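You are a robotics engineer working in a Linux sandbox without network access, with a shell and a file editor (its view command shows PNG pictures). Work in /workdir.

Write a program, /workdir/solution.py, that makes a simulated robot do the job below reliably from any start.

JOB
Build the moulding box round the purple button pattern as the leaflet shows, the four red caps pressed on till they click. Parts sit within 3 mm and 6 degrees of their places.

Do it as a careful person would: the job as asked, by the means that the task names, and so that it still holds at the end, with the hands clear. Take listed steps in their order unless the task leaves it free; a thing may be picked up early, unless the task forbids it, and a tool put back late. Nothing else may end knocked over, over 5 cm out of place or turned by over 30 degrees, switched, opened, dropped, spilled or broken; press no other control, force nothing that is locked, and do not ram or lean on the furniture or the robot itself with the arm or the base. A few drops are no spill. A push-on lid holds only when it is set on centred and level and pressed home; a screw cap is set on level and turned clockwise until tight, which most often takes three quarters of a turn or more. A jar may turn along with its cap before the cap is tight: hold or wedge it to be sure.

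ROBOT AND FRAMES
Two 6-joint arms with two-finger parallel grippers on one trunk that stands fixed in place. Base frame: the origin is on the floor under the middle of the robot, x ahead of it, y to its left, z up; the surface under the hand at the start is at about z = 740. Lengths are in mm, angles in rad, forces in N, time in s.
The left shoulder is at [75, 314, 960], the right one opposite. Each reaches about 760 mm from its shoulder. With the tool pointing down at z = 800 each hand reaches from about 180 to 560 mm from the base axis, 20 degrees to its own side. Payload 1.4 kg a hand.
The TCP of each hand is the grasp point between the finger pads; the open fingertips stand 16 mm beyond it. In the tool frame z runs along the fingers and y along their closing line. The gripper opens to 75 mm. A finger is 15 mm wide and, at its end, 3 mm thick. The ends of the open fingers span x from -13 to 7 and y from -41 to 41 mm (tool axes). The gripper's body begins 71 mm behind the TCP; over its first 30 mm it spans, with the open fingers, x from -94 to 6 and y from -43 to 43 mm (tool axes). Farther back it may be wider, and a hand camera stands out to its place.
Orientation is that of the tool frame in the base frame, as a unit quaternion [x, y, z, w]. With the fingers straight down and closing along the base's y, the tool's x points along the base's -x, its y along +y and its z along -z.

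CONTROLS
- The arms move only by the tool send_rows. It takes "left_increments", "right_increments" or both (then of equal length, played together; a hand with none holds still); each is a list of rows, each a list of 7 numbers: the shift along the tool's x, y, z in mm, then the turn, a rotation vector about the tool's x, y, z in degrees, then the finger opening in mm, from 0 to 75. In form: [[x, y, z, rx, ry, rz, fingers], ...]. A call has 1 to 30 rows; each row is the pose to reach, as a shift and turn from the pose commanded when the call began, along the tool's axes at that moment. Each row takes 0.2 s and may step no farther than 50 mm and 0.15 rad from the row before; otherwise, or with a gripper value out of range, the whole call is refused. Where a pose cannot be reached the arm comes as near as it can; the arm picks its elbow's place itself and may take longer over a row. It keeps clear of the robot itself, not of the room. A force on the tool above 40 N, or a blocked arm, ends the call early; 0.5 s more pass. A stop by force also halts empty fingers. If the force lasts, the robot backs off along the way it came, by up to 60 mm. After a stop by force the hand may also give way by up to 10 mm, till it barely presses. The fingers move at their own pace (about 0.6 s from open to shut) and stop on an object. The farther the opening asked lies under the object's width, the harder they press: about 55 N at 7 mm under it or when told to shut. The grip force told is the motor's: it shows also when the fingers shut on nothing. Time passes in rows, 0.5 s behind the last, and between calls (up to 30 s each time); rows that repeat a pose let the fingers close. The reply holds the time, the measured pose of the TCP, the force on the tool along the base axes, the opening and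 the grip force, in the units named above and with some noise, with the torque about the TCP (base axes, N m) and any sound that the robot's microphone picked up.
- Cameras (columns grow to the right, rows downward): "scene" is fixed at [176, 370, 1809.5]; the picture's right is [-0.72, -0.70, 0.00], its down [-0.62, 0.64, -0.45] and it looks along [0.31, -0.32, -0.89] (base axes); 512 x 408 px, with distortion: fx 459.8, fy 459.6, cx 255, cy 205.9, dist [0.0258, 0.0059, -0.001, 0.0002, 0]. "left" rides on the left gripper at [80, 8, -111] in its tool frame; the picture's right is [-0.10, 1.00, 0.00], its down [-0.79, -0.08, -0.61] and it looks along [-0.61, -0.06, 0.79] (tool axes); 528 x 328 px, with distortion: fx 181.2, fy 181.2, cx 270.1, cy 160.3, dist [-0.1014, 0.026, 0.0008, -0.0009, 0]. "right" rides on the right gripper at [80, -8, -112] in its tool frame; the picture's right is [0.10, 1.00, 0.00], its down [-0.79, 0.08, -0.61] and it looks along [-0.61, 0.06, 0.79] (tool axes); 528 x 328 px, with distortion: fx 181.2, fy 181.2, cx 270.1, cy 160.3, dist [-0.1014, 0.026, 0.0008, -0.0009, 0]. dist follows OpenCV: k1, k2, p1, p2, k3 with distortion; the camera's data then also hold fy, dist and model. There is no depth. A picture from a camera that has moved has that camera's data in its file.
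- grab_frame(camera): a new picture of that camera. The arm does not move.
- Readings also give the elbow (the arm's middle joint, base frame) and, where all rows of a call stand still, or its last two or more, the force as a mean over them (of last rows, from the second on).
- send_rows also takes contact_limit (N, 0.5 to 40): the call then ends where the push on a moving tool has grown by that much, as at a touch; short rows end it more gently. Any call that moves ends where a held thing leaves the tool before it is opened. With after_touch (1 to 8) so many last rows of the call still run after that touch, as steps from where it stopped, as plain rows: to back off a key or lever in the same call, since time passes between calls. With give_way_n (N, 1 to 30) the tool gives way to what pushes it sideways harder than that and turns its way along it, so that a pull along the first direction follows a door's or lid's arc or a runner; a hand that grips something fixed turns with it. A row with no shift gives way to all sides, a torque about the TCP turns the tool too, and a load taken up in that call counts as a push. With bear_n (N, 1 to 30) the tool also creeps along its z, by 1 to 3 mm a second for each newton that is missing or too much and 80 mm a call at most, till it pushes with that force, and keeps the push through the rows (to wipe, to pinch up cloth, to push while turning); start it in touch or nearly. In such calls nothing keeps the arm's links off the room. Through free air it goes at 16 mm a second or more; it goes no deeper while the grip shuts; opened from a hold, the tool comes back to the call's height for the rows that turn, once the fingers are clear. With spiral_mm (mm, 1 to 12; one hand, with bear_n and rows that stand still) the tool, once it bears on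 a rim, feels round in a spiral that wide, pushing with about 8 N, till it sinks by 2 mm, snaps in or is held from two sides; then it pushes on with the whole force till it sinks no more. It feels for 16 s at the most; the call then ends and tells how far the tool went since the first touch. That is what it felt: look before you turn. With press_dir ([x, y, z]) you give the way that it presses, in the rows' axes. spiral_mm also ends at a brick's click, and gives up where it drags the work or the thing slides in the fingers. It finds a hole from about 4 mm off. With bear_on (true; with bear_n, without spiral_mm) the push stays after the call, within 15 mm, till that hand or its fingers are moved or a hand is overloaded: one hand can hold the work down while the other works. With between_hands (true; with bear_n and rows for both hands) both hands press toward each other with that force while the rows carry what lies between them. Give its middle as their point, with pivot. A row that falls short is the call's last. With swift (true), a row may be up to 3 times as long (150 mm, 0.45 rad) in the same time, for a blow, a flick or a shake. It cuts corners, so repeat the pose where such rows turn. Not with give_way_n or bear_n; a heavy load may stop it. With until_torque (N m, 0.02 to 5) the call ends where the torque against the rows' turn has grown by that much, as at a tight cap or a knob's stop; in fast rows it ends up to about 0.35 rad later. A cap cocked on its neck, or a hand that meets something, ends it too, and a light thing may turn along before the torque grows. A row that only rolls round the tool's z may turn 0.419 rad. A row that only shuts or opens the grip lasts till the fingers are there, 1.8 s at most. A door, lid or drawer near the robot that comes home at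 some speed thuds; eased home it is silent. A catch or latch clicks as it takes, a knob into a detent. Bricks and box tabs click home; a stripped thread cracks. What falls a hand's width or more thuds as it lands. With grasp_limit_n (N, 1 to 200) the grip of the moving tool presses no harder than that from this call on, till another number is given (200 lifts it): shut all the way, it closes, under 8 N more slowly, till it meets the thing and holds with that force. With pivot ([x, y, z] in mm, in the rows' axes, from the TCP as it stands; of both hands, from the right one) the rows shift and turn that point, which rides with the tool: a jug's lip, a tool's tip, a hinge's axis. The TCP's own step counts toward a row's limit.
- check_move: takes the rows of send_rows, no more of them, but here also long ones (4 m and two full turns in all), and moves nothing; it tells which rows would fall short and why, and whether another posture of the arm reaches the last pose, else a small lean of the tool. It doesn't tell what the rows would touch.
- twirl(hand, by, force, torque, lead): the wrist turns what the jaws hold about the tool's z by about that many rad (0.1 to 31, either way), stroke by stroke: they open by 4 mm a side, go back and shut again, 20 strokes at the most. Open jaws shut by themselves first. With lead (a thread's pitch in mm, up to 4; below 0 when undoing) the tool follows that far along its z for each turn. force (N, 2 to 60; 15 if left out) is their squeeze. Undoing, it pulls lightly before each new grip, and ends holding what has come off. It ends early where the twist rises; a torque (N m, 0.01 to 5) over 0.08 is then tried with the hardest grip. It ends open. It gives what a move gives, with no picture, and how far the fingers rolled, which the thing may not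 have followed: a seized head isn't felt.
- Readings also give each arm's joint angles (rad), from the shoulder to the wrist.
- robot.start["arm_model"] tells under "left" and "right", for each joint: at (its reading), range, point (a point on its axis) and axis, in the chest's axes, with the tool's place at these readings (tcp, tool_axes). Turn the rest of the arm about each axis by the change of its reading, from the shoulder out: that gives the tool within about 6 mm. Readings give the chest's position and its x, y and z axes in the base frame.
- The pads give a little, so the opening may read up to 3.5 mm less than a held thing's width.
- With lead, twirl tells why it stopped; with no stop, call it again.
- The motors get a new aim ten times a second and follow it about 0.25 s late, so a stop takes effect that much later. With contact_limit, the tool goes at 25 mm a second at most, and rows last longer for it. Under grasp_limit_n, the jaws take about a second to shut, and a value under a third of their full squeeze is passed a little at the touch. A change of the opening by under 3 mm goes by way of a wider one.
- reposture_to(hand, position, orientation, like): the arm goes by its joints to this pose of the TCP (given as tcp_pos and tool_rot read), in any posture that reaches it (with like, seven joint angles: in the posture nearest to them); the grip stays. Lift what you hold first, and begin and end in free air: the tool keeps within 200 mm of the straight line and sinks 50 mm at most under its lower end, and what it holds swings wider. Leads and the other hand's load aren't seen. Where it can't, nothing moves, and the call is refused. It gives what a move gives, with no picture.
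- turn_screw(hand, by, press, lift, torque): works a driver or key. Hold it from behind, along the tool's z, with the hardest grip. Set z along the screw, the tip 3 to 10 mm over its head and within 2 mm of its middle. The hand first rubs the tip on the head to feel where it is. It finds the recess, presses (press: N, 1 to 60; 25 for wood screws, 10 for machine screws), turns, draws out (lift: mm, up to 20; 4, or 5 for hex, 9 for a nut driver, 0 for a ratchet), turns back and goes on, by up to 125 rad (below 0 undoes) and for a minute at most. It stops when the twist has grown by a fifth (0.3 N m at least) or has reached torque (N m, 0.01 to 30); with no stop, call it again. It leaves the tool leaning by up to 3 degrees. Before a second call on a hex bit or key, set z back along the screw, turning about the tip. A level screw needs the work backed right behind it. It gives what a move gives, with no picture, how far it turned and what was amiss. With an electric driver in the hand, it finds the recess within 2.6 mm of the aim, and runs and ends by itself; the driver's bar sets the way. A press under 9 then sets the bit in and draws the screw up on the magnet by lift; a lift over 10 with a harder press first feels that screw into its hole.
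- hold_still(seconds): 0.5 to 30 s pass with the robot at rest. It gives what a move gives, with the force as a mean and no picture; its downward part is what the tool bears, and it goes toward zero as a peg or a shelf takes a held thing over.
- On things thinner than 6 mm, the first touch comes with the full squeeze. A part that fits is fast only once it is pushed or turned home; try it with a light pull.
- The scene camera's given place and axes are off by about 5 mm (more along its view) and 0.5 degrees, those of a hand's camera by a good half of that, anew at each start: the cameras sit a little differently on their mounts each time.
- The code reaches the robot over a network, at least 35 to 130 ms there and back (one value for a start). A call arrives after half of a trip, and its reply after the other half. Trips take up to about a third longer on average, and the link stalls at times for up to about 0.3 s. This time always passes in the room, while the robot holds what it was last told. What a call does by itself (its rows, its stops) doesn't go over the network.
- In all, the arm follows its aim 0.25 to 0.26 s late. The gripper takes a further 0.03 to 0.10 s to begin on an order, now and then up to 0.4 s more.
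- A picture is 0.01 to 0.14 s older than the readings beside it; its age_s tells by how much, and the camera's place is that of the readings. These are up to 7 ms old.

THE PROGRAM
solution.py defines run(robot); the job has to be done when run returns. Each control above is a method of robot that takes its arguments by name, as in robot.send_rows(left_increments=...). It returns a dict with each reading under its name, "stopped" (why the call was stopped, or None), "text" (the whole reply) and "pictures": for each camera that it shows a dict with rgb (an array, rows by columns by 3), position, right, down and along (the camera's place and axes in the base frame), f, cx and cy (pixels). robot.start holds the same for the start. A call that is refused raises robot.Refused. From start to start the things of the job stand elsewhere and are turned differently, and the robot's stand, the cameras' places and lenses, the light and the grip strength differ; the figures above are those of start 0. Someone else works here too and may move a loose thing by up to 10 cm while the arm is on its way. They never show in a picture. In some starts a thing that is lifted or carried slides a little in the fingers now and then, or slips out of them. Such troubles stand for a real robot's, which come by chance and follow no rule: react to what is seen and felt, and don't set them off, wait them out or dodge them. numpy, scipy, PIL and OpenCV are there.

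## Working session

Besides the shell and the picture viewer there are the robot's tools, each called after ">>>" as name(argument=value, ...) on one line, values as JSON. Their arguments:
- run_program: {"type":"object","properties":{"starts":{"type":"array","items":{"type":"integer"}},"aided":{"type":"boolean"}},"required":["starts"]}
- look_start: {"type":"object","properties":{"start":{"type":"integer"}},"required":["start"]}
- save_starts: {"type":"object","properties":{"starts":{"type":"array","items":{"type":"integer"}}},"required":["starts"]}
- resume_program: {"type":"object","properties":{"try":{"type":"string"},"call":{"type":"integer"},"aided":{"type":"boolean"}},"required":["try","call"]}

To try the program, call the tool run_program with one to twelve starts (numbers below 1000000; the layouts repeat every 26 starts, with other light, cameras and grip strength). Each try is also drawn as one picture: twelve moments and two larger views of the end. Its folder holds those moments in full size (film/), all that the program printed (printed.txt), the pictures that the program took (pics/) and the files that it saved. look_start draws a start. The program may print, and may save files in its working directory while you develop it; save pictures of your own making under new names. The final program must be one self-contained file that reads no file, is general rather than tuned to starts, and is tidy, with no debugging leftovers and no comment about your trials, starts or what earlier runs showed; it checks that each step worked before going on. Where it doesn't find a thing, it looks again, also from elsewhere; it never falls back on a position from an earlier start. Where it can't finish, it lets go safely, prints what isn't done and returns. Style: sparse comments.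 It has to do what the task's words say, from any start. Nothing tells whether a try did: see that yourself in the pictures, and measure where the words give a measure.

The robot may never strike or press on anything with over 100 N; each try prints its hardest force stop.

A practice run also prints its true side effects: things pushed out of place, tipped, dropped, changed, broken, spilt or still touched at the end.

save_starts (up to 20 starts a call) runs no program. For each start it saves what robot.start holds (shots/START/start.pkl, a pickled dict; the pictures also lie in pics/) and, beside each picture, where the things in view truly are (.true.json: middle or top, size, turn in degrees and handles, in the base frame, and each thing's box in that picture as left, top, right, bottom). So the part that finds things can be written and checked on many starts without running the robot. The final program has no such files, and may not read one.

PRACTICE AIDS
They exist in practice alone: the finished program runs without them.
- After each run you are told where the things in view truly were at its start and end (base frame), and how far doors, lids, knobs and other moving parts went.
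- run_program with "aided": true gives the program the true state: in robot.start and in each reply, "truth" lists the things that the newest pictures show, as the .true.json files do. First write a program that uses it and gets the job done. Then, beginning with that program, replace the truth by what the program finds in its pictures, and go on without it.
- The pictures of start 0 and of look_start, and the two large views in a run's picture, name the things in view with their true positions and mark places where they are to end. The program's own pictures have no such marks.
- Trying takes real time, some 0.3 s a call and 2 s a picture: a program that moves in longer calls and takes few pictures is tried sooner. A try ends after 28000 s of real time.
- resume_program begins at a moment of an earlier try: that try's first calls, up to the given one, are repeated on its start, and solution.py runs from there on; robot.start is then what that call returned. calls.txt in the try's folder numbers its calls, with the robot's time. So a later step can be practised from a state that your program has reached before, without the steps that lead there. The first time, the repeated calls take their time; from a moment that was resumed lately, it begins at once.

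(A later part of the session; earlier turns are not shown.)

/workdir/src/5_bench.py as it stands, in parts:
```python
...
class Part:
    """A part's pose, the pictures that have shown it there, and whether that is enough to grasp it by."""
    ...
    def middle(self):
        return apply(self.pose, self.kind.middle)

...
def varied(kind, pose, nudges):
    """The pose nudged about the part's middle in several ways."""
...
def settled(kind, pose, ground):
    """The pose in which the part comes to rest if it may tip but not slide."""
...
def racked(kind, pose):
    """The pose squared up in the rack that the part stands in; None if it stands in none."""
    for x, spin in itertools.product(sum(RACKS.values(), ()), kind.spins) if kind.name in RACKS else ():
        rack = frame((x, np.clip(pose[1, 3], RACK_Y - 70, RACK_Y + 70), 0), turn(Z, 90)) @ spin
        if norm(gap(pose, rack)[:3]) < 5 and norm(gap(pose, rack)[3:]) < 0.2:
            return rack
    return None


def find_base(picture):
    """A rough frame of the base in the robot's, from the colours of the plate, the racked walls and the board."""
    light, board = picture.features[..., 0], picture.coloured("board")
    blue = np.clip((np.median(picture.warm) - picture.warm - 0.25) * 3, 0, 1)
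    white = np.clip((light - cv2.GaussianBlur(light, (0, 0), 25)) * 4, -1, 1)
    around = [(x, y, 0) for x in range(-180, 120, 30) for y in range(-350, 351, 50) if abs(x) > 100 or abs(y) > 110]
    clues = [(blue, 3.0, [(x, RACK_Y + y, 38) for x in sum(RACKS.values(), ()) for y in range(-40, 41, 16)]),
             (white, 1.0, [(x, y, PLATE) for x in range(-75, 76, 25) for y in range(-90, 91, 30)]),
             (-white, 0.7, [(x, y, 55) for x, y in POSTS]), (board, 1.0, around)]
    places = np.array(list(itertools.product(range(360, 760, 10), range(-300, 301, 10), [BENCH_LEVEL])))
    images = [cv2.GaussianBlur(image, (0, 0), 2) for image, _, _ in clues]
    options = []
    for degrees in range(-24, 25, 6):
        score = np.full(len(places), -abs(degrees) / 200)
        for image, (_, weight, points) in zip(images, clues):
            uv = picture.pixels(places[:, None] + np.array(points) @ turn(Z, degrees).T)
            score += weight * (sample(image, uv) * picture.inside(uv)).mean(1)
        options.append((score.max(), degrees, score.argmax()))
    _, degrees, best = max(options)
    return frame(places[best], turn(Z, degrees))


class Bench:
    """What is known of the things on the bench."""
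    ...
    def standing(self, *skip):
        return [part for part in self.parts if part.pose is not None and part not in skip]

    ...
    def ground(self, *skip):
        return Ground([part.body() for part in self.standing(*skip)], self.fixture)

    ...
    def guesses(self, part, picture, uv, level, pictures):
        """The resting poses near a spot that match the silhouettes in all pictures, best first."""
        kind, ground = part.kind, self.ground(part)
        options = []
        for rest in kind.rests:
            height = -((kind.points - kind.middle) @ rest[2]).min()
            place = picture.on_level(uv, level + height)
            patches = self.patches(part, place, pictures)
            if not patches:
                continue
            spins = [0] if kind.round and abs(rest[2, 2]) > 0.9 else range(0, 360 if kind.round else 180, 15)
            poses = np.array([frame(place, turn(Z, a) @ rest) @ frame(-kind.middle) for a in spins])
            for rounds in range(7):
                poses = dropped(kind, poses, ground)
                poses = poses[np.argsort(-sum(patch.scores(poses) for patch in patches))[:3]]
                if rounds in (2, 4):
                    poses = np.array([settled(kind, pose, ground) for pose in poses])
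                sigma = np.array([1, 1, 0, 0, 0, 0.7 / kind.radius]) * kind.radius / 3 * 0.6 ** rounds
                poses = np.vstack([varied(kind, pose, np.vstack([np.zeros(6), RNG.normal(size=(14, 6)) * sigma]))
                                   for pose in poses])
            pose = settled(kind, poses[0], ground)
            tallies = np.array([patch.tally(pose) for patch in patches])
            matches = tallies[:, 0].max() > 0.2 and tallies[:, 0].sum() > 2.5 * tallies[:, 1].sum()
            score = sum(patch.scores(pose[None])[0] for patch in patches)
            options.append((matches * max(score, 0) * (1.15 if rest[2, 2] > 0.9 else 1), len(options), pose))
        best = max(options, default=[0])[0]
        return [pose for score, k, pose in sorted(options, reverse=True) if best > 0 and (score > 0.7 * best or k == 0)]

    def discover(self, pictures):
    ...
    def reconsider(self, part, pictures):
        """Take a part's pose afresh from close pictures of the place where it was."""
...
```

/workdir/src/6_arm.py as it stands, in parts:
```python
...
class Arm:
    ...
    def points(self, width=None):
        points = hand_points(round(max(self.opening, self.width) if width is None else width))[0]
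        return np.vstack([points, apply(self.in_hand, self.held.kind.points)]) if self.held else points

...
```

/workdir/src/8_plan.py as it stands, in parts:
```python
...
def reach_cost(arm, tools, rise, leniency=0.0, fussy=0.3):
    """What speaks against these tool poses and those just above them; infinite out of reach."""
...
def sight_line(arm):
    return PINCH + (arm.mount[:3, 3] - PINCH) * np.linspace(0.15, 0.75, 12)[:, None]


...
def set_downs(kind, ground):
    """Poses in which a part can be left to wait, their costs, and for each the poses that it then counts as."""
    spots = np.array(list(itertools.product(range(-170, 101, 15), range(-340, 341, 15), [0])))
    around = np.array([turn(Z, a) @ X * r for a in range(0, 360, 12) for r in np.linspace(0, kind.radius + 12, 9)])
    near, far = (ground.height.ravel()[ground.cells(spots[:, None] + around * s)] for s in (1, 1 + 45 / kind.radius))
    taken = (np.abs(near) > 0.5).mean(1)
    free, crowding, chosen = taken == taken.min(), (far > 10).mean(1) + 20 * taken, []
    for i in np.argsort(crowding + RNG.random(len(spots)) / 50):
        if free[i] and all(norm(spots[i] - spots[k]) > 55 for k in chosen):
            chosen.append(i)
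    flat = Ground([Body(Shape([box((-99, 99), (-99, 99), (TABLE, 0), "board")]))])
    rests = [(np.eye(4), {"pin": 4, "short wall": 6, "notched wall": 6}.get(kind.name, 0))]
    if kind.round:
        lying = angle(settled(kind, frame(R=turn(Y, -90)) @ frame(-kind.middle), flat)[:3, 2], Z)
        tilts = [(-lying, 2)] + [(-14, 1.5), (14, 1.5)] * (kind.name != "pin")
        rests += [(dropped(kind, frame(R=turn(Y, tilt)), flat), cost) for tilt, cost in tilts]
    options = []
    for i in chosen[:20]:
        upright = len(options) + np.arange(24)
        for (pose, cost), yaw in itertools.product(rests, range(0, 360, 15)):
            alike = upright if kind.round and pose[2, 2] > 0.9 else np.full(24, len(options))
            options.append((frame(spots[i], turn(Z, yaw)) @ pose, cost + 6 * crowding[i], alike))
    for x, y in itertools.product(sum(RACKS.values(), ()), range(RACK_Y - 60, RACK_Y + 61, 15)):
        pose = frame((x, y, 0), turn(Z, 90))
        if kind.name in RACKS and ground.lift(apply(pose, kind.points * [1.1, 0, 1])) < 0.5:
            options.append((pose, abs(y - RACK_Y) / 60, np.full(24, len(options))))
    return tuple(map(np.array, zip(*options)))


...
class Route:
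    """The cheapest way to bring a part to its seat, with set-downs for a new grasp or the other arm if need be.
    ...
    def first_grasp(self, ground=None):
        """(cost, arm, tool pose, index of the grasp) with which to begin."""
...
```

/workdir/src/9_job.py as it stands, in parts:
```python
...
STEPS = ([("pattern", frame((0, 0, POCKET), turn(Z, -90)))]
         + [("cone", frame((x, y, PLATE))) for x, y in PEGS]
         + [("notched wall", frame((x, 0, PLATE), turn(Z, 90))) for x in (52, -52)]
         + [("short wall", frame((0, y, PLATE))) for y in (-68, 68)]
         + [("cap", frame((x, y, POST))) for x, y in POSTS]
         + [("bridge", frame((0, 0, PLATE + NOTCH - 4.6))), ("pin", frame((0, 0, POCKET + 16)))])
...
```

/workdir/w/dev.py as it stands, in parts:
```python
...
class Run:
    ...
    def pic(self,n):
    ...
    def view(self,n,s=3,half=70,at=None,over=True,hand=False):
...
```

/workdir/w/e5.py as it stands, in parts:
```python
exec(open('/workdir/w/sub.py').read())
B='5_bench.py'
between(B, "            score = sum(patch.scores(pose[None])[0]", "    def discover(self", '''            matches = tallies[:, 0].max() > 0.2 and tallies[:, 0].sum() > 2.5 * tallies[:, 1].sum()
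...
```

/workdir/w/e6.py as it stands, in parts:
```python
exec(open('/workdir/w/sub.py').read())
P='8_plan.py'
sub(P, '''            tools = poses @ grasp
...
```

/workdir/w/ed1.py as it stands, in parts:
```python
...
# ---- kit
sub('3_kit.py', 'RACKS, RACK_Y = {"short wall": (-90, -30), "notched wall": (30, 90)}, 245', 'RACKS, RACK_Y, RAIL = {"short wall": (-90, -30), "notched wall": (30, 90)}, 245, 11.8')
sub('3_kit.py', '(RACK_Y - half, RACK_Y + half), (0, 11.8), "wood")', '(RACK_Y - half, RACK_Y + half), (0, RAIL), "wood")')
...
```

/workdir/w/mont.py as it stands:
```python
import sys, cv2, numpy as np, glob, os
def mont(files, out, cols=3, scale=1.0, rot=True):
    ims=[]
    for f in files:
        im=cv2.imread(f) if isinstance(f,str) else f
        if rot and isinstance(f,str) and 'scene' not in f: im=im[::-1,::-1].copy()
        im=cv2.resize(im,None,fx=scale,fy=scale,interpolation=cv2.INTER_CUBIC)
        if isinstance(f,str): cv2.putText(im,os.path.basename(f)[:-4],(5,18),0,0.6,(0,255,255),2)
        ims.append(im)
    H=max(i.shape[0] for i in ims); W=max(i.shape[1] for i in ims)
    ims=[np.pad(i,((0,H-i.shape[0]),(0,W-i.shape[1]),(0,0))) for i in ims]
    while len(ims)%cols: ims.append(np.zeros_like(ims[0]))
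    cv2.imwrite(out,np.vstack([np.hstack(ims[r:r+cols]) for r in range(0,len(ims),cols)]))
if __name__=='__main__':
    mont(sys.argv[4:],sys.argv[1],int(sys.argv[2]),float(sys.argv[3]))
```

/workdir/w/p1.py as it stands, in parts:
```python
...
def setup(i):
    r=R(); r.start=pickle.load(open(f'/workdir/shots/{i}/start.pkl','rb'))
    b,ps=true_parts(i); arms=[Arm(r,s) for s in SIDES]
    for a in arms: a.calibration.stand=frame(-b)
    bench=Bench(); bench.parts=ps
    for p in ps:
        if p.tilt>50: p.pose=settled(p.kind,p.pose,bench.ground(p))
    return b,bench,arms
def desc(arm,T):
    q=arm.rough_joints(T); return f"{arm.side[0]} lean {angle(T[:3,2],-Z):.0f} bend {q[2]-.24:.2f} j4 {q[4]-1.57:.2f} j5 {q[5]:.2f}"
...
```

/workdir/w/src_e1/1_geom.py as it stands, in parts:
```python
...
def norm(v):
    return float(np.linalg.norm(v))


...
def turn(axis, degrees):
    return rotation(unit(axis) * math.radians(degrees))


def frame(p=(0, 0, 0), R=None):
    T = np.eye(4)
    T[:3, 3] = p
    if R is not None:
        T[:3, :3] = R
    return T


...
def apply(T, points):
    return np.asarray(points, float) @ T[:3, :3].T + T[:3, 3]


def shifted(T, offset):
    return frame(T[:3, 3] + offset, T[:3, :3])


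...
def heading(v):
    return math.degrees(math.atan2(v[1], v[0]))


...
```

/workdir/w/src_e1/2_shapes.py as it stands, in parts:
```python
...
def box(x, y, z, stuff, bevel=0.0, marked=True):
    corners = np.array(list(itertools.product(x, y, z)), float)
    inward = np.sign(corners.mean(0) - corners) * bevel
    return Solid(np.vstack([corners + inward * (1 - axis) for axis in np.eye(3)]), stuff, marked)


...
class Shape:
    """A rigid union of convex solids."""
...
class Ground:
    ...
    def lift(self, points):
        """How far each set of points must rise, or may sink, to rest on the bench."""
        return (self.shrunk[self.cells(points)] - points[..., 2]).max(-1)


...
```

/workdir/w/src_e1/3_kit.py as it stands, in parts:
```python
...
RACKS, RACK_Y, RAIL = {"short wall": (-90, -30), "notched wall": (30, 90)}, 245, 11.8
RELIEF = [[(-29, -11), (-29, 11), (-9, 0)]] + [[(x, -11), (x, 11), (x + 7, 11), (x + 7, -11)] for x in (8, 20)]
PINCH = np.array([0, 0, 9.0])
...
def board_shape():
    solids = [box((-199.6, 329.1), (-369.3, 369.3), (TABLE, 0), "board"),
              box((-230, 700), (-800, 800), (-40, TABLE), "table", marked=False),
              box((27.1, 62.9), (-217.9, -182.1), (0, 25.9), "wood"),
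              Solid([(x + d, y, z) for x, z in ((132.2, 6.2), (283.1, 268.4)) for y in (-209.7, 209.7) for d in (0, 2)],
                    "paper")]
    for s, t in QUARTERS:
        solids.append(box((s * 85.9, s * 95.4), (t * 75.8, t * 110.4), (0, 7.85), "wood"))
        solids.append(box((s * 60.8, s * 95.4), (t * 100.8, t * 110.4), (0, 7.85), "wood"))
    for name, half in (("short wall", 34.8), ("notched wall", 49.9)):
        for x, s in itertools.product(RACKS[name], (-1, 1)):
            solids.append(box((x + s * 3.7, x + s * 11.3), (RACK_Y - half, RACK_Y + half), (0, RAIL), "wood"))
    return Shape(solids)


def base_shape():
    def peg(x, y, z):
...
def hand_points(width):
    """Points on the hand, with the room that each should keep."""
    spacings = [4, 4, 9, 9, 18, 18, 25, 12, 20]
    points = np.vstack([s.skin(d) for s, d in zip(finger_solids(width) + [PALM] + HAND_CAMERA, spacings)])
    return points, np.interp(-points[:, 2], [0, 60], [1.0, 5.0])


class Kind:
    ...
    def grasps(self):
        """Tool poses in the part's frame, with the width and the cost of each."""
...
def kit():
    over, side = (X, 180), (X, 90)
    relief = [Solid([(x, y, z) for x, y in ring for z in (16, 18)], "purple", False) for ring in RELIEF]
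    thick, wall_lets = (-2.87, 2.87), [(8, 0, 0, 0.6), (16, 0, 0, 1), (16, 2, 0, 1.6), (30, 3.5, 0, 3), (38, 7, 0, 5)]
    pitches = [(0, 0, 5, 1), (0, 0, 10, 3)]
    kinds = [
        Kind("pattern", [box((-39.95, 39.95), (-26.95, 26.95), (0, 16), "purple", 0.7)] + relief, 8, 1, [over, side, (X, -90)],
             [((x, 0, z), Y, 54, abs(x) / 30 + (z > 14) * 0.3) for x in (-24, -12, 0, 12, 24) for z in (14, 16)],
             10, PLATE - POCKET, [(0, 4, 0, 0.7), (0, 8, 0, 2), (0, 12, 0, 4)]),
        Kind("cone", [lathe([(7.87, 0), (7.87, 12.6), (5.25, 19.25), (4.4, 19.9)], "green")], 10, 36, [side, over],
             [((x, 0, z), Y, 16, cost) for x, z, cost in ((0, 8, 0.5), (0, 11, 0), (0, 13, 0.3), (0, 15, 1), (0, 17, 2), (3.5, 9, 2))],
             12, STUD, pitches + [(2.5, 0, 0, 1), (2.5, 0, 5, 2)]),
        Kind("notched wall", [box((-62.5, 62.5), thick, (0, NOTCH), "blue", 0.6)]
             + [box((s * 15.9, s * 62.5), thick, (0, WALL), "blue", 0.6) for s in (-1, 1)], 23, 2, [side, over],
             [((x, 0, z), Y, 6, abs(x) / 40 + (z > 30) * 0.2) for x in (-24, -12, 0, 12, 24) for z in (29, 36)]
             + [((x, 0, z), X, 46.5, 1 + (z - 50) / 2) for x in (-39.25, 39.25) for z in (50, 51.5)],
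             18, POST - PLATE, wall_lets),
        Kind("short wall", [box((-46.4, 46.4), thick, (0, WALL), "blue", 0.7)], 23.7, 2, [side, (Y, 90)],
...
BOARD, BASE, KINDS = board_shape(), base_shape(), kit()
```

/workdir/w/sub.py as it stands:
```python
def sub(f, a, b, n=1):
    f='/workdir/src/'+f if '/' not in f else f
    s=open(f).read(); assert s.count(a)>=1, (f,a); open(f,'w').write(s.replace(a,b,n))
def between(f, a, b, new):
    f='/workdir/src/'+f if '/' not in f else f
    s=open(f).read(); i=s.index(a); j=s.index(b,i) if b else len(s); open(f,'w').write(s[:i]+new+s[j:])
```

```bash
cd /workdir; grep "identify bridge" runs/020_start59/trace.txt | head; cat > w/e7.py <<'EOF'
exec(open('/workdir/w/sub.py').read())
P='8_plan.py'
between(P, "    for x, y in itertools.product(sum(RACKS.values(), ()), range(RACK_Y - 60", "    return tuple(map(np.array, zip(*options)))", '''    for (x, half), y in itertools.product(RAILS, range(-90, 91, 15)) if kind.name in RACKS else ():
        pose, overlap = frame((x, RACK_Y + y, 0), turn(Z, 90)), half + kind.points[:, 0].max() - abs(y)
        if overlap > 20 and ground.lift(apply(pose, kind.points * [1.1, 0, 1])) < 0.5:
            options.append((pose, abs(y) / 60, np.full(24, len(options))))
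''')
K='3_kit.py'
sub(K, "RELIEF = ", "RAILS = [(-90, 34.8), (-30, 34.8), (30, 49.9), (90, 49.9)]\nRELIEF = ")
between(K, '    for name, half in (("short wall", 34.8)', "    return Shape(solids)\n\n\ndef base_shape", '''    for (x, half), s in itertools.product(RAILS, (-1, 1)):
        solids.append(box((x + s * 3.7, x + s * 11.3), (RACK_Y - half, RACK_Y + half), (0, RAIL), "wood"))
''')
B='5_bench.py'
sub(B, "for x, spin in itertools.product(sum(RACKS.values(), ()), kind.spins) if", "for (x, _), spin in itertools.product(RAILS, kind.spins) if")
sub(B, "RACK_Y - 70, RACK_Y + 70", "RACK_Y - 95, RACK_Y + 95")
sub(B, "for x in sum(RACKS.values(), ()) for y in range(-40", "for x, _ in RAILS for y in range(-40")
EOF
python3 w/e7.py; python3 -u w/p1.py 4 | head -5
```

```text
[25 57s]   identify bridge 3 0.67 [0.82 0.81 0.85] [  81.89 -368.73    8.15] 176.55
[25 57s]   identify bridge 3 0.23 [0.26 0.36 0.58] [  82.43 -371.96   14.53] 82.25
[25 57s]   identify bridge 3 0.90 [0.97 0.94 1.  ] [  82.2  -368.92    8.75] 4.85
== layout 4 [565. -20. 749.]
pattern      [6.5] pattern w54 l lean 42 bend 1.51 j4 -0.59 j5 -0.84 rock 0 tw 0 -> l lean 43 bend 0.71 j4 -0.59 j5 -1.02 up 4 tilt 8
cone         [5.0] cone w16 r lean 36 bend 2.17 j4 0.21 j5 0.30 rock 0 tw 0 -> r lean 37 bend 0.75 j4 -0.19 j5 -0.26 up 0 tilt 0
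cone         [12.9] notched wall w46 l lean 48 bend 1.22 j4 0.05 j5 0.05 rock 0 tw 0 -> l lean 48 bend 0.41 j4 0.26 j5 0.24 PARK [ -65. -205.    0.] -120 tilt 0
             [7.8] cone w16 l lean 42 bend 0.68 j4 -0.26 j5 -0.31 rock 0 tw 0 -> l lean 48 bend 1.00 j4 -0.06 j5 -0.05 up 1 tilt 5Traceback (most recent call last):
  File "/workdir/w/p1.py", line 36, in <module>
    if worst>6 or hop or len(sys.argv)<4: print(line)
                                          ~~~~~^^^^^^
BrokenPipeError: [Errno 32] Broken pipe
```

```bash
cd /workdir; cat > w/p3.py <<'EOF'
exec(open('/workdir/w/p1.py').read().split("if __name__")[0])
b,bench,arms=setup(4); name,seat=STEPS[2]
for p in bench.parts:
    if p.kind.name=='pattern': p.pose=p.seat=STEPS[0][1]
part=max([p for p in bench.parts if p.kind.name=='cone'],key=lambda p:p.middle[1]); print(part.middle)
route=Route(arms,part,bench.ground(part),seat); print('as is',route.first_grasp()[0])
walls=sorted([p for p in bench.parts if 'wall' in p.kind.name],key=lambda p:-p.middle[0])
for n in (1,2,3):
    c,arm,T,g=route.first_grasp(bench.ground(part,*walls[:n])); print('without',n,c,desc(arm,T),heading(T[:3,2]), T[:3,0])
w=walls[0]; P=w.pose
for y in (-90,-75,-60,-45,-30,30,60,90):
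    w.pose=shifted(P,y*Y); c,arm,T,g=route.first_grasp(bench.ground(part)); print('shift',y,c,desc(arm,T) if np.isfinite(c) else '')
w.pose=P
EOF
python3 w/p3.py
```

```text
[126.   287.    10.05]
as is inf
without 1 7.8196261718964415 l lean 42 bend 0.68 j4 -0.26 j5 -0.31 -23.000000000000007 [-0.68  0.29 -0.67]
without 2 7.8196261718964415 l lean 42 bend 0.68 j4 -0.26 j5 -0.31 -23.000000000000007 [-0.68  0.29 -0.67]
without 3 7.654339533200274 l lean 42 bend 0.77 j4 0.00 j5 0.00 -3.0000000000000067 [-0.74  0.04 -0.67]
shift -90 7.8196261718964415 l lean 42 bend 0.68 j4 -0.26 j5 -0.31
shift -75 7.8196261718964415 l lean 42 bend 0.68 j4 -0.26 j5 -0.31
shift -60 7.8196261718964415 l lean 42 bend 0.68 j4 -0.26 j5 -0.31
shift -45 7.88800431420089 l lean 42 bend 0.68 j4 -0.26 j5 -0.31
shift -30 13.42199458969551 l lean 42 bend 0.28 j4 -0.50 j5 -0.65
shift 30 14.992241385355829 l lean 36 bend 0.44 j4 -0.11 j5 -0.16
shift 60 inf 
shift 90 inf 
```

```bash
cd /workdir; cat >> w/p3.py <<'EOF'
cost,arm,tool,grasp=route.first_grasp(bench.ground(part,w))
hand = apply(tool, np.vstack([hand_points(round(part.kind.grasps[1][grasp] + 10))[0], sight_line(arm)]))
a=Route(arms,w,bench.ground(w),None,hand); poses,onward,hold=a.stops
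c,arm,T,g=a.first_grasp(); G=w.kind.grasps[0]; print(c,desc(arm,T))
for i in np.flatnonzero(np.abs(poses[:,0,3]-90)<0.1): print(poses[i,:3,3],onward[i],reach_cost(arm,(poses[i]@G[g])[None],25), heading(poses[i,:3,0]))
print(heading(w.pose[:3,0]))
EOF
python3 w/p3.py | tail -16
```

```text
shift 30 14.992241385355829 l lean 36 bend 0.44 j4 -0.11 j5 -0.16
shift 60 inf 
shift 90 inf 
12.933369586385504 l lean 48 bend 1.22 j4 0.05 j5 0.05
[ 90. 185.   0.] 1.0 [inf] 90.0
[ 90. 200.   0.] 0.75 [inf] 90.0
[ 90. 215.   0.] inf [inf] 90.0
[ 90. 230.   0.] inf [inf] 90.0
[ 90. 245.   0.] inf [inf] 90.0
[ 90. 260.   0.] inf [inf] 90.0
[ 90. 275.   0.] inf [inf] 90.0
[ 90. 290.   0.] inf [inf] 90.0
[ 90. 305.   0.] inf [inf] 90.0
[ 90. 320.   0.] inf [inf] 90.0
[ 90. 335.   0.] inf [inf] 90.0
-90.0
```

```bash
cd /workdir; cat > w/e8.py <<'EOF'
exec(open('/workdir/w/sub.py').read())
P='8_plan.py'
sub(P, "for (x, half), y in itertools.product(RAILS, range(-90, 91, 15)) if", "for (x, half), y, yaw in itertools.product(RAILS, range(-90, 91, 15), (-90, 90)) if")
sub(P, "frame((x, RACK_Y + y, 0), turn(Z, 90)), half", "frame((x, RACK_Y + y, 0), turn(Z, yaw)), half")
EOF
python3 w/e8.py; (python3 -u w/p1.py 1 2 3 4 5 6 8 9 10 11 > w/o1.txt 2>&1 &) ; python3 -u w/p1.py 13 14 15 16 17 18 20 21 24 25 > w/o2.txt; sleep 10;  cat w/o1.txt w/o2.txt | grep -v cpu | cut -c1-190
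```

```text
Still running in the background as job /tmp/bash_jobs.1000/ed9f4325ef09 (pid 8030).
```

```bash
cd /workdir; awk -F'[][ ]' '$2>=92 && $2<=130' runs/020_start59/trace.txt | grep -vE "kick" | cut -c1-150; cat w/o1.txt w/o2.txt | grep -v cpu | cut -c1-190
```

```text
[92 202s] look left q 0.93 455 [-0.32 -0.23 -0.46  0.02  0.11  0.02] sd [0.2  0.19 0.09 0.06 0.06 0.03]
[92 202s] CHECK cone 1.00 1.00 29 [ 0.66 -1.58  0.14] [ 0.4  -0.52 -1.58  0.14  0.02 -0.09] [2.12 2.   1.97]
[92 202s] ===== cone
[92 202s] STUDY cone [-211.29  144.04    1.51]
[95 216s] look left q 0.97 427 [ 0.01  0.3   0.92  0.12 -0.14 -0.05] sd [0.14 0.29 0.31 0.04 0.07 0.04]
[97 223s] look left q 0.90 555 [ 0.61 -0.82  0.45 -0.08  0.07 -0.06] sd [0.15 0.18 0.3  0.07 0.06 0.03]
[97 223s]   identify cone 3 0.51 [0.76 0.59] [-211.5   143.66    0.65] 90.90
[97 223s]   identify cone 3 0.36 [0.56 0.25] [-209.6   143.3     1.51] 0.00
[97 223s]   identify cone 3 -0.20 [0.49 0.32] [-211.16  145.24    1.41] 180.00
[97 223s]   identify cone 3 0.34 [0.59 0.25] [-211.29  144.04    1.51] 0.02
[97 223s]   identify cone 5 0.49 [0.76 0.59] [-211.5   143.67    0.65] 90.95
[97 223s]   identify cone 5 0.36 [0.6  0.25] [-209.6   143.3     1.51] 0.00
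[97 223s]   identify cone 5 -0.22 [0.43 0.15] [-211.16  145.24    1.41] 180.00
[97 223s]   identify cone 5 0.36 [0.64 0.27] [-211.29  144.04    1.51] 0.02
[97 223s]   identify cone 9 0.45 [0.74 0.59] [-211.49  143.65    0.64] 91.00
[97 223s]   identify cone 9 0.34 [0.62 0.27] [-209.6   143.3     1.51] 0.00
[97 223s]   identify cone 9 -0.26 [0.38 0.18] [-211.16  145.24    1.41] 180.00
[97 223s]   identify cone 9 0.27 [0.57 0.25] [-211.29  144.04    1.51] 0.02
[97 223s] FETCH cone right 18.79 [-211.5   143.66    0.65] lean 18.69 opening 23 rise 28.09
[103 254s] look right q 1.00 91 [-0.15  0.04 -0.79  0.   -0.04  0.07] sd [0.37 0.58 0.37 0.08 0.13 0.07]
[103 254s] locate cone 2 0.52 [-0.16  0.42  0.64  0.35 -0.53  1.75] [-211.74  143.79    1.22] 91.31
[103 254s] locate cone 0 0.63 [-2.81  1.55 -1.06 -0.35 -0.62  6.27] [-214.57  144.15   -0.53] 91.58
[103 254s] locate cone 0 0.66 [-2.87  1.53 -1.07 -0.39 -0.58  6.09] [-214.63  144.16   -0.54] 91.55
[103 254s] locate cone 0 0.66 [-2.88  1.51 -1.06 -0.43 -0.62  5.9 ] [-214.63  144.17   -0.54] 91.60
[103 254s]   colour 0.72 0.23
[103 254s] settle [-4.13  0.86 -3.34 -0.32  0.27  0.32]
[104 256s] settle [ 0.03 -0.32 -3.72 -0.81 -0.99  0.03]
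[105 257s] settle [ 0.46  0.94  0.03  0.2  -0.33 -0.  ]
[106 257s] look right q 0.99 71 [-0.02  0.05  0.09  0.03  0.02 -0.01] sd [0.39 0.64 0.38 0.07 0.14 0.07]
[106 257s] locate cone 2 0.30 [-0.09  0.29  0.2  -0.75  1.02  1.04] [-211.64  143.77    0.98] 90.14
[106 257s] locate cone 0 0.40 [0. 0. 0. 0. 0. 0.] [-211.5   143.66    0.65] 90.90
[106 257s] locate cone 0 0.42 [0. 0. 0. 0. 0. 0.] [-211.5   143.66    0.65] 90.90
[106 257s] locate cone 0 0.40 [0. 0. 0. 0. 0. 0.] [-211.5   143.66    0.65] 90.90
[106 257s]   colour 0.70 0.25
[106 257s] shut inf 22.90 16
[109 261s] STUDY cone [-211.5   143.66    0.65]
[114 287s] look left q 0.98 430 [ 0.14  0.44  0.52  0.08 -0.1  -0.09] sd [0.13 0.28 0.3  0.04 0.06 0.04]
[116 294s] look left q 0.91 559 [ 0.3  -0.28  0.42 -0.01  0.03 -0.06] sd [0.15 0.17 0.28 0.07 0.05 0.03]
[116 294s]   identify cone 3 0.55 [0.76 0.67] [-211.23  143.47    0.46] 91.09
[116 294s]   identify cone 3 0.37 [0.57 0.25] [-209.53  143.38    1.51] 0.00
[116 294s]   identify cone 3 0.26 [0.57 0.35] [-211.83  145.24    1.41] 180.00
[116 294s]   identify cone 3 0.48 [0.76 0.65] [-211.32  143.57    0.51] 91.42
[116 294s]   identify cone 5 0.52 [0.73 0.68] [-211.25  143.5     0.48] 91.46
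[116 294s]   identify cone 5 0.35 [0.57 0.25] [-209.53  143.38    1.51] 0.00
[116 294s]   identify cone 5 -0.22 [0.43 0.16] [-211.83  145.24    1.41] 180.00
[116 294s]   identify cone 5 0.49 [0.77 0.68] [-211.31  143.58    0.49] 91.44
[116 294s]   identify cone 9 0.51 [0.79 0.67] [-211.29  143.53    0.47] 91.54
[116 294s]   identify cone 9 0.36 [0.64 0.27] [-209.53  143.38    1.51] 0.00
[116 294s]   identify cone 9 -0.26 [0.4  0.18] [-211.83  145.24    1.41] 180.00
[116 294s]   identify cone 9 0.44 [0.76 0.68] [-211.32  143.57    0.49] 91.41
[116 294s] FETCH cone right 17.99 [-211.23  143.47    0.46] lean 8.76 opening 26 rise 27.33
[122 325s] look right q 1.00 113 [ 0.24 -0.11 -0.45  0.01 -0.    0.05] sd [0.43 0.56 0.33 0.08 0.14 0.05]
[122 325s] locate cone 2 0.44 [-0.33  0.13  0.57  0.33 -0.2  -1.39] [-211.51  143.84    1.01] 91.22
[122 325s] locate cone 0 0.57 [-2.19  0.89 -0.99 -0.87  0.39  0.53] [-213.43  144.27   -0.49] 90.87
[122 325s] locate cone 0 0.64 [-2.25  0.56 -1.06 -2.73  1.24 -1.13] [-213.44  144.22   -0.49] 90.41
[122 325s] locate cone 0 0.60 [-2.28  0.62 -1.   -1.02  0.39 -0.88] [-213.48  144.23   -0.51] 90.91
[122 325s]   colour 0.80 0.15
[122 325s] settle [-2.28  0.29 -2.78 -0.26  0.32  0.46]
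[123 328s] settle [ 0.72  1.36 -0.1   0.25 -0.14 -0.07]
[124 328s] look right q 0.99 72 [-0.07 -0.03  0.18  0.03  0.02  0.01] sd [0.38 0.59 0.35 0.08 0.14 0.05]
[124 328s] locate cone 2 0.52 [-0.5   0.45  1.09 -1.3  -0.68 -1.26] [-211.69  144.12    1.38] 92.01
[124 328s] locate cone 0 0.54 [-2.23  1.48 -0.92 -2.68  1.04  1.38] [-213.5   144.71   -0.37] 90.54
[124 328s] locate cone 0 0.52 [-2.24  1.4  -1.   -1.94  1.28  1.02] [-213.5   144.68   -0.38] 90.17
[124 328s] locate cone 0 0.52 [-2.27  1.25 -1.04 -1.89  1.3   0.17] [-213.51  144.69   -0.42] 90.17
[124 328s]   colour 0.78 0.18
[127 331s] shut 0.89 14.70 16
[128 331s] look right q 1.00 73 [ 0.02  0.08  0.16  0.09 -0.02 -0.13] sd [0.93 1.32 1.09 0.22 0.35 0.12]
[128 331s] gauge 0.16 0.52 58 [-0.96  0.06  0.6  -0.01 -0.07 -0.02]
[128 331s]   wide 0.32 0.49 75 [ 0.42 -0.9   4.56  0.02  0.21 -0.04]
[130 334s] look right q 1.00 83 [ 0.58 -0.02  0.34  0.04 -0.12 -0.06] sd [0.42 0.54 0.36 0.08 0.13 0.05]
[130 334s] gauge 0.15 0.31 65 [-1.66  0.16  1.01  0.04  0.11  0.01]
[130 334s]   wide 0.22 0.41 74 [-0.39 -0.76  4.57  1.15  6.18  0.98]
[130 334s] DELIVER False [-201.41  141.58    0.65] tilt 91.09 lean 8.41 depth 0
== layout 1 [615.  80. 749.]
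pattern      [10.0] pattern w54 l lean 36 bend 2.13 j4 0.12 j5 0.16 rock 0 tw 0 -> l lean 38 bend 0.62 j4 -0.55 j5 -1.26 up 6 tilt 12
cone         [10.2] cone w16 r lean 42 bend 1.76 j4 -0.69 j5 -1.15 rock 0 tw 0 -> r lean 42 bend 0.59 j4 -0.12 j5 -0.14 up 0 tilt 0
bridge       [7.9] bridge w30 r lean 48 bend 1.27 j4 0.41 j5 0.40 rock 0 tw 0 -> r lean 48 bend 0.70 j4 0.39 j5 0.61 up 3 tilt 10
== layout 2 [515.  30. 749.]
pattern      [8.8] pattern w54 r lean 0 bend 1.57 j4 0.00 j5 -1.08 rock 0 tw 0 -> r lean 1 bend 1.35 j4 0.01 j5 1.05 PARK [ -80. -190.    0.] -45 tilt 0
             [2.5] pattern w54 l lean 36 bend 0.90 j4 0.07 j5 0.09 rock 0 tw 0 -> l lean 36 bend 0.93 j4 -0.57 j5 -1.07 up 0 tilt 0
== layout 3 [515. -70. 749.]
== layout 4 [565. -20. 749.]
pattern      [6.5] pattern w54 l lean 42 bend 1.51 j4 -0.59 j5 -0.84 rock 0 tw 0 -> l lean 42 bend 0.70 j4 -0.58 j5 -1.02 up 4 tilt 8
cone         [3.7] notched wall w46 l lean 36 bend 0.84 j4 0.04 j5 0.05 rock 0 tw 0 -> l lean 35 bend 0.75 j4 0.09 j5 0.12 PARK [ 90. 200.   0.] -90 tilt 0
             [7.9] cone w16 l lean 42 bend 0.68 j4 -0.26 j5 -0.31 rock 0 tw 0 -> l lean 47 bend 0.95 j4 -0.18 j5 -0.17 up 1 tilt 5
== layout 5 [565. -20. 749.]
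== layout 6 [615.  80. 749.]
pattern      [10.0] pattern w54 l lean 36 bend 2.07 j4 -0.01 j5 -0.02 rock 0 tw 0 -> l lean 37 bend 0.60 j4 -0.53 j5 -1.26 up 6 tilt 12
cone         [10.2] cone w16 r lean 42 bend 0.94 j4 0.73 j5 1.51 rock 0 tw 0 -> r lean 43 bend 0.63 j4 -0.14 j5 -0.15 up 2 tilt 0
bridge       [7.1] bridge w30 r lean 54 bend 1.41 j4 -0.91 j5 -1.21 rock 0 tw 0 -> r lean 54 bend 0.78 j4 0.53 j5 0.54 up 1 tilt 5
== layout 8 [565. 130. 749.]
bridge       [7.0] bridge w30 r lean 54 bend 0.77 j4 -0.92 j5 -1.28 rock 0 tw 0 -> r lean 54 bend 0.72 j4 0.61 j5 0.65 up 1 tilt 5
== layout 9 [565. -20. 749.]
bridge       [6.8] bridge w30 r lean 36 bend 0.54 j4 0.42 j5 0.66 rock 0 tw 40 -> r lean 34 bend 0.77 j4 0.30 j5 0.48 up 0 tilt 0
== layout 10 [515. 130. 749.]
== layout 11 [465. -20. 749.]
== layout 13 [515. -70. 749.]
== layout 14 [515. -70. 749.]
== layout 15 [465.  30. 749.]
== layout 16 [565.  80. 749.]
== layout 17 [565.  80. 749.]
== layout 18 [615. -70. 749.]
pattern      [21.5] pattern w54 r lean 36 bend 0.65 j4 0.35 j5 0.53 rock 0 tw 0 -> r lean 34 bend 0.57 j4 -0.59 j5 -1.69 PARK [ -50. -220.    0.] 90 tilt 0
             [17.4] pattern w54 r lean 0 bend 0.62 j4 0.00 j5 -1.46 rock 0 tw 0 -> r lean 1 bend 0.75 j4 -0.01 j5 -1.73 PARK [ -50. -220.    0.] 105 tilt 0
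             [14.3] pattern w54 r lean 36 bend 1.03 j4 0.62 j5 1.46 rock 5 tw 0 -> r lean 38 bend 0.60 j4 -0.56 j5 -1.25 up 6 tilt 12
cone         [11.4] cone w16 l lean 0 bend 1.08 j4 0.00 j5 1.44 rock 0 tw 0 -> l lean 1 bend 1.16 j4 0.01 j5 -1.69 PARK [-170.  125.    0.] 137 tilt 0
             [4.9] cone w16 r lean 36 bend 1.04 j4 0.55 j5 1.00 rock 0 tw 0 -> r lean 36 bend 0.90 j4 -0.27 j5 -0.39 up 0 tilt 0
notched wall [17.0] notched wall w46 l lean 60 bend 1.49 j4 0.16 j5 0.09 rock 0 tw 0 -> l lean 60 bend 0.52 j4 0.49 j5 0.35 up 16 tilt 2
short wall   [8.7] short wall w6 r lean 49 bend 0.57 j4 -0.48 j5 -0.78 rock 14 tw 0 -> r lean 49 bend 1.34 j4 0.26 j5 0.24 up 16 tilt 0
cap          [6.0] cap w28 r lean 48 bend 1.77 j4 -0.22 j5 -0.21 rock 0 tw 0 -> r lean 54 bend 0.73 j4 0.12 j5 0.09 up 1 tilt 5
bridge       [9.0] bridge w30 r lean 48 bend 0.60 j4 0.23 j5 0.21 rock 0 tw 40 -> r lean 48 bend 1.08 j4 0.34 j5 0.33 up -0 tilt 0
== layout 20 [515. -20. 749.]
== layout 21 [565.  80. 749.]
== layout 24 [565. -20. 749.]
pattern      [6.5] pattern w54 l lean 42 bend 1.03 j4 0.72 j5 1.81 rock 0 tw 0 -> l lean 43 bend 0.72 j4 -0.59 j5 -1.02 up 4 tilt 8
== layout 25 [565. -20. 749.]
pattern      [6.4] pattern w54 l lean 42 bend 2.21 j4 0.16 j5 0.17 rock 0 tw 0 -> l lean 44 bend 0.75 j4 -0.61 j5 -1.02 up 4 tilt 8
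```

```bash
cd /workdir; cat > w/v5.py <<'EOF'
"""v5.py run scale half cols x,y,z calls...: crops round a place, plain and with the model"""
exec(open('/workdir/w/dev.py').read())
r=Run(sys.argv[1]); s,half,cols=map(int,sys.argv[2:5]); at=np.array(list(map(float,sys.argv[5].split(','))))
mont([r.view(int(n),s,half,at,o) for n in sys.argv[6:] for o in (False,True)],'/workdir/w/a.png',cols)
EOF
python3 w/v5.py 020_start59 6 28 4 -212,143,0 95 97 103 106 124 128 130 141
```

```text
(no output)
```

View /workdir/w/a.png

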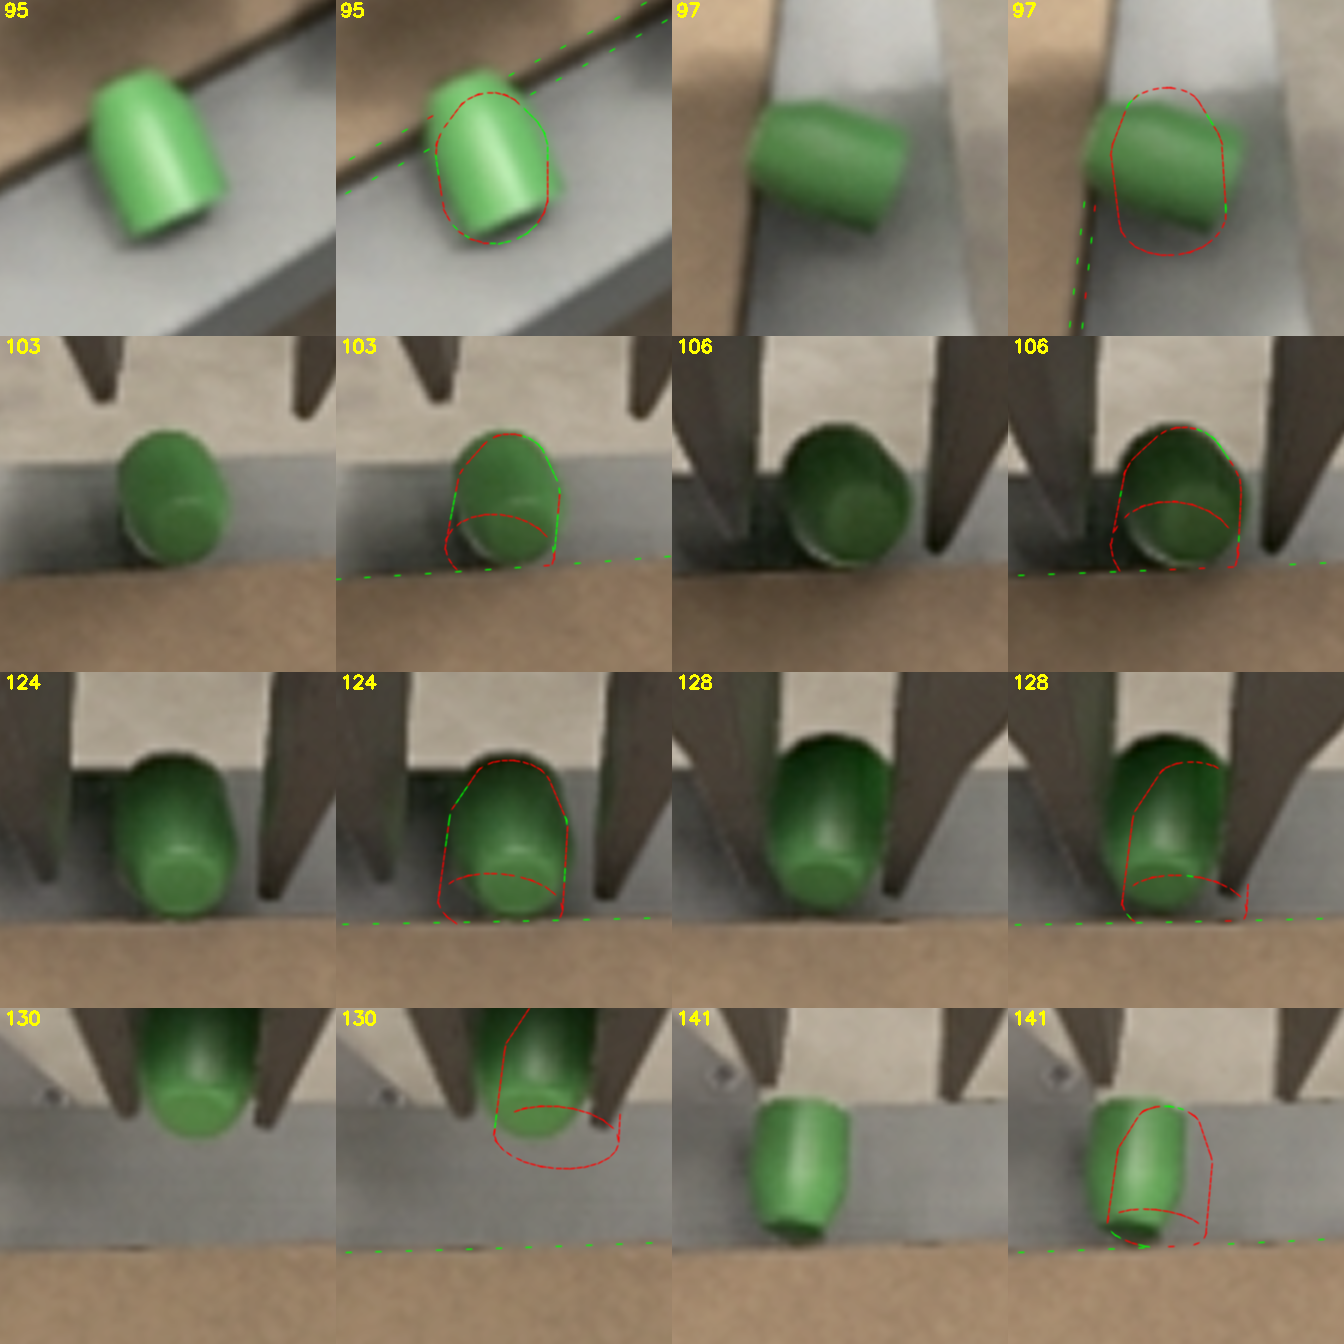

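```bash
cd /workdir; cat > w/e9.py <<'EOF'
exec(open('/workdir/w/sub.py').read())
sub('3_kit.py', '"green")], 10, 36, [side, over],', '"green")], 10, 36, [side, (X, 65), over],')
B='5_bench.py'
sub(B, '''        return [pose for score, k, pose in sorted(options, reverse=True) if best > 0 and (score > 0.7 * best or k == 0)]
''', '''        poses = [pose for score, k, pose in sorted(options, reverse=True) if best > 0 and (score > 0.7 * best or k == 0)]
        lying = [pose for pose in poses if kind.round and abs(pose[2, 2]) < 0.5][:1]
        return poses + [settled(kind, varied(kind, pose, math.pi * np.eye(6)[5:])[0], ground) for pose in lying]
''')
EOF
python3 w/e9.py; cat > w/t7.py <<'EOF'
"""t7.py run kind calls...: reconsider a part from these pictures"""
exec(open('/workdir/w/dev.py').read())
def note(*a): print('  ',*[f'{x:.2f}' if isinstance(x, float) else x for x in a])
r=Run(sys.argv[1]); ns=list(map(int,sys.argv[4:])); pics=[r.pic(n) for n in ns]; at=np.array(list(map(float,sys.argv[3].split(','))))
for p in pics: p.fitted=True
for rep in range(2):
    bench=Bench(); bench.parts=[Part(KINDS[m],T) for m,T,s in r.kept[ns[0]]['parts']]
    part=min([p for p in bench.standing() if p.kind.name==sys.argv[2]],key=lambda p:norm(p.middle-at))
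    t=time.process_time(); bench.reconsider(part,pics); print(part.middle,part.pose[:3,2],part.sure,time.process_time()-t)
EOF
python3 w/t7.py 020_start59 cone -212,143,0 95 97;  python3 w/t5.py -v 020_start59 | grep -E "cone|start"
```

```text
     identify cone 3 0.55 [0.77 0.65] [-211.47  143.61    0.64] 90.95
     identify cone 3 0.51 [0.77 0.61] [-211.49  143.65    0.69] 90.82
     identify cone 3 0.33 [0.61 0.17] [-209.53  143.47    1.51] 0.00
     identify cone 3 -0.22 [0.52 0.29] [-211.71  145.31    1.41] 180.00
     identify cone 3 0.42 [0.75 0.54] [-210.82  143.56    0.63] 80.45
     identify cone 3 0.30 [0.59 0.25] [-211.29  144.04    1.51] 0.02
     identify cone 5 0.50 [0.77 0.58] [-211.43  143.62    0.58] 91.03
     identify cone 5 0.48 [0.77 0.58] [-211.44  143.62    0.61] 90.98
     identify cone 5 0.32 [0.56 0.23] [-209.53  143.47    1.51] 0.00
     identify cone 5 -0.24 [0.49 0.16] [-211.71  145.31    1.41] 180.00
     identify cone 5 0.41 [0.75 0.57] [-210.84  143.58    0.69] 80.49
     identify cone 5 0.27 [0.6  0.22] [-211.29  144.04    1.51] 0.02
     identify cone 9 0.45 [0.76 0.59] [-211.49  143.65    0.64] 90.93
     identify cone 9 0.44 [0.77 0.58] [-211.48  143.64    0.64] 91.00
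     identify cone 9 0.28 [0.62 0.19] [-209.53  143.47    1.51] 0.00
     identify cone 9 -0.28 [0.42 0.18] [-211.71  145.31    1.41] 180.00
     identify cone 9 0.36 [0.75 0.54] [-210.83  143.57    0.66] 80.45
     identify cone 9 0.22 [0.56 0.23] [-211.29  144.04    1.51] 0.02
[-211.47  143.61    0.64] [-0.96  0.26 -0.02] False 5.71476956
     identify cone 3 0.50 [0.56 0.75] [-211.73  143.91    1.14] 82.78
     identify cone 3 0.49 [0.61 0.74] [-211.42  143.61    0.63] 91.02
     identify cone 3 0.30 [0.16 0.58] [-209.2   143.24    1.51] 0.00
     identify cone 3 -0.22 [0.29 0.52] [-211.88  145.45    1.41] 180.00
     identify cone 3 0.46 [0.64 0.75] [-210.8   143.44    0.61] 79.93
     identify cone 3 0.30 [0.25 0.59] [-211.29  144.04    1.51] 0.02
     identify cone 5 0.48 [0.55 0.77] [-211.7   143.91    1.11] 82.69
     identify cone 5 0.47 [0.57 0.77] [-211.43  143.62    0.57] 91.00
     identify cone 5 0.30 [0.15 0.6 ] [-209.2   143.24    1.51] 0.00
     identify cone 5 0.16 [0.25 0.56] [-211.88  145.45    1.41] 180.00
     identify cone 5 0.44 [0.64 0.75] [-210.76  143.49    0.64] 79.97
     identify cone 5 -0.15 [0.22 0.43] [-211.29  144.04    1.51] 0.02
     identify cone 9 0.43 [0.5 0.8] [-211.64  143.86    1.01] 82.60
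     identify cone 9 0.42 [0.55 0.76] [-211.4   143.63    0.56] 90.94
     identify cone 9 0.30 [0.24 0.59] [-209.2   143.24    1.51] 0.00
     identify cone 9 -0.28 [0.3  0.52] [-211.88  145.45    1.41] 180.00
     identify cone 9 0.40 [0.57 0.8 ] [-210.78  143.55    0.65] 80.36
     identify cone 9 0.20 [0.18 0.58] [-211.29  144.04    1.51] 0.02
[-210.58  144.54    0.75] [-0.9   0.41  0.14] False 5.505908608
   found cone [-129.74 -165.96   10.01] 0.00
   found cone [-211.1   144.55   -0.58] 90.00
     identify cone 3 0.97 [1. 1. 1.] [-129.88 -166.03    9.95] 0.01
     identify cone 3 0.31 [0.64 0.44 0.41] [-131.   -165.51    9.91] 180.00
     identify cone 3 0.56 [0.79 0.5  0.88] [-210.61  143.08   -0.07] 90.05
     identify cone 3 0.53 [0.81 0.43 0.88] [-210.55  142.94   -0.29] 90.62
     identify cone 3 0.53 [0.66 0.66 0.49] [-211.25  143.95    1.51] 0.02
     identify cone 3 0.18 [0.64 0.29 0.3 ] [-211.42  144.23    1.41] 180.00
     identify cone 3 0.47 [0.8  0.55 0.75] [-209.21  142.79   -0.23] 87.55
     identify cone 5 0.48 [0.71 0.52 0.75] [-211.06  143.35    0.11] 90.24
     identify cone 5 0.53 [0.81 0.48 0.9 ] [-210.53  143.02   -0.14] 90.60
     identify cone 5 0.52 [0.71 0.63 0.51] [-211.17  143.92    1.51] 0.02
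     identify cone 5 0.24 [0.64 0.45 0.37] [-211.42  144.23    1.41] 180.00
     identify cone 5 0.46 [0.85 0.57 0.72] [-209.21  142.81   -0.33] 87.73
     identify cone 9 0.42 [0.71 0.44 0.78] [-210.91  143.25    0.12] 90.72
     identify cone 9 0.43 [0.81 0.35 0.86] [-210.63  143.08   -0.04] 90.58
     identify cone 9 0.45 [0.63 0.63 0.49] [-211.18  144.      1.5 ] 0.02
     identify cone 9 0.15 [0.55 0.44 0.29] [-211.42  144.23    1.41] 180.00
     identify cone 9 0.43 [0.82 0.58 0.75] [-209.21  142.84   -0.17] 87.64
020_start59 21  | cone [-211.  143.   -0.] e2.4 y0 t90/65 n2 UNSURE
```

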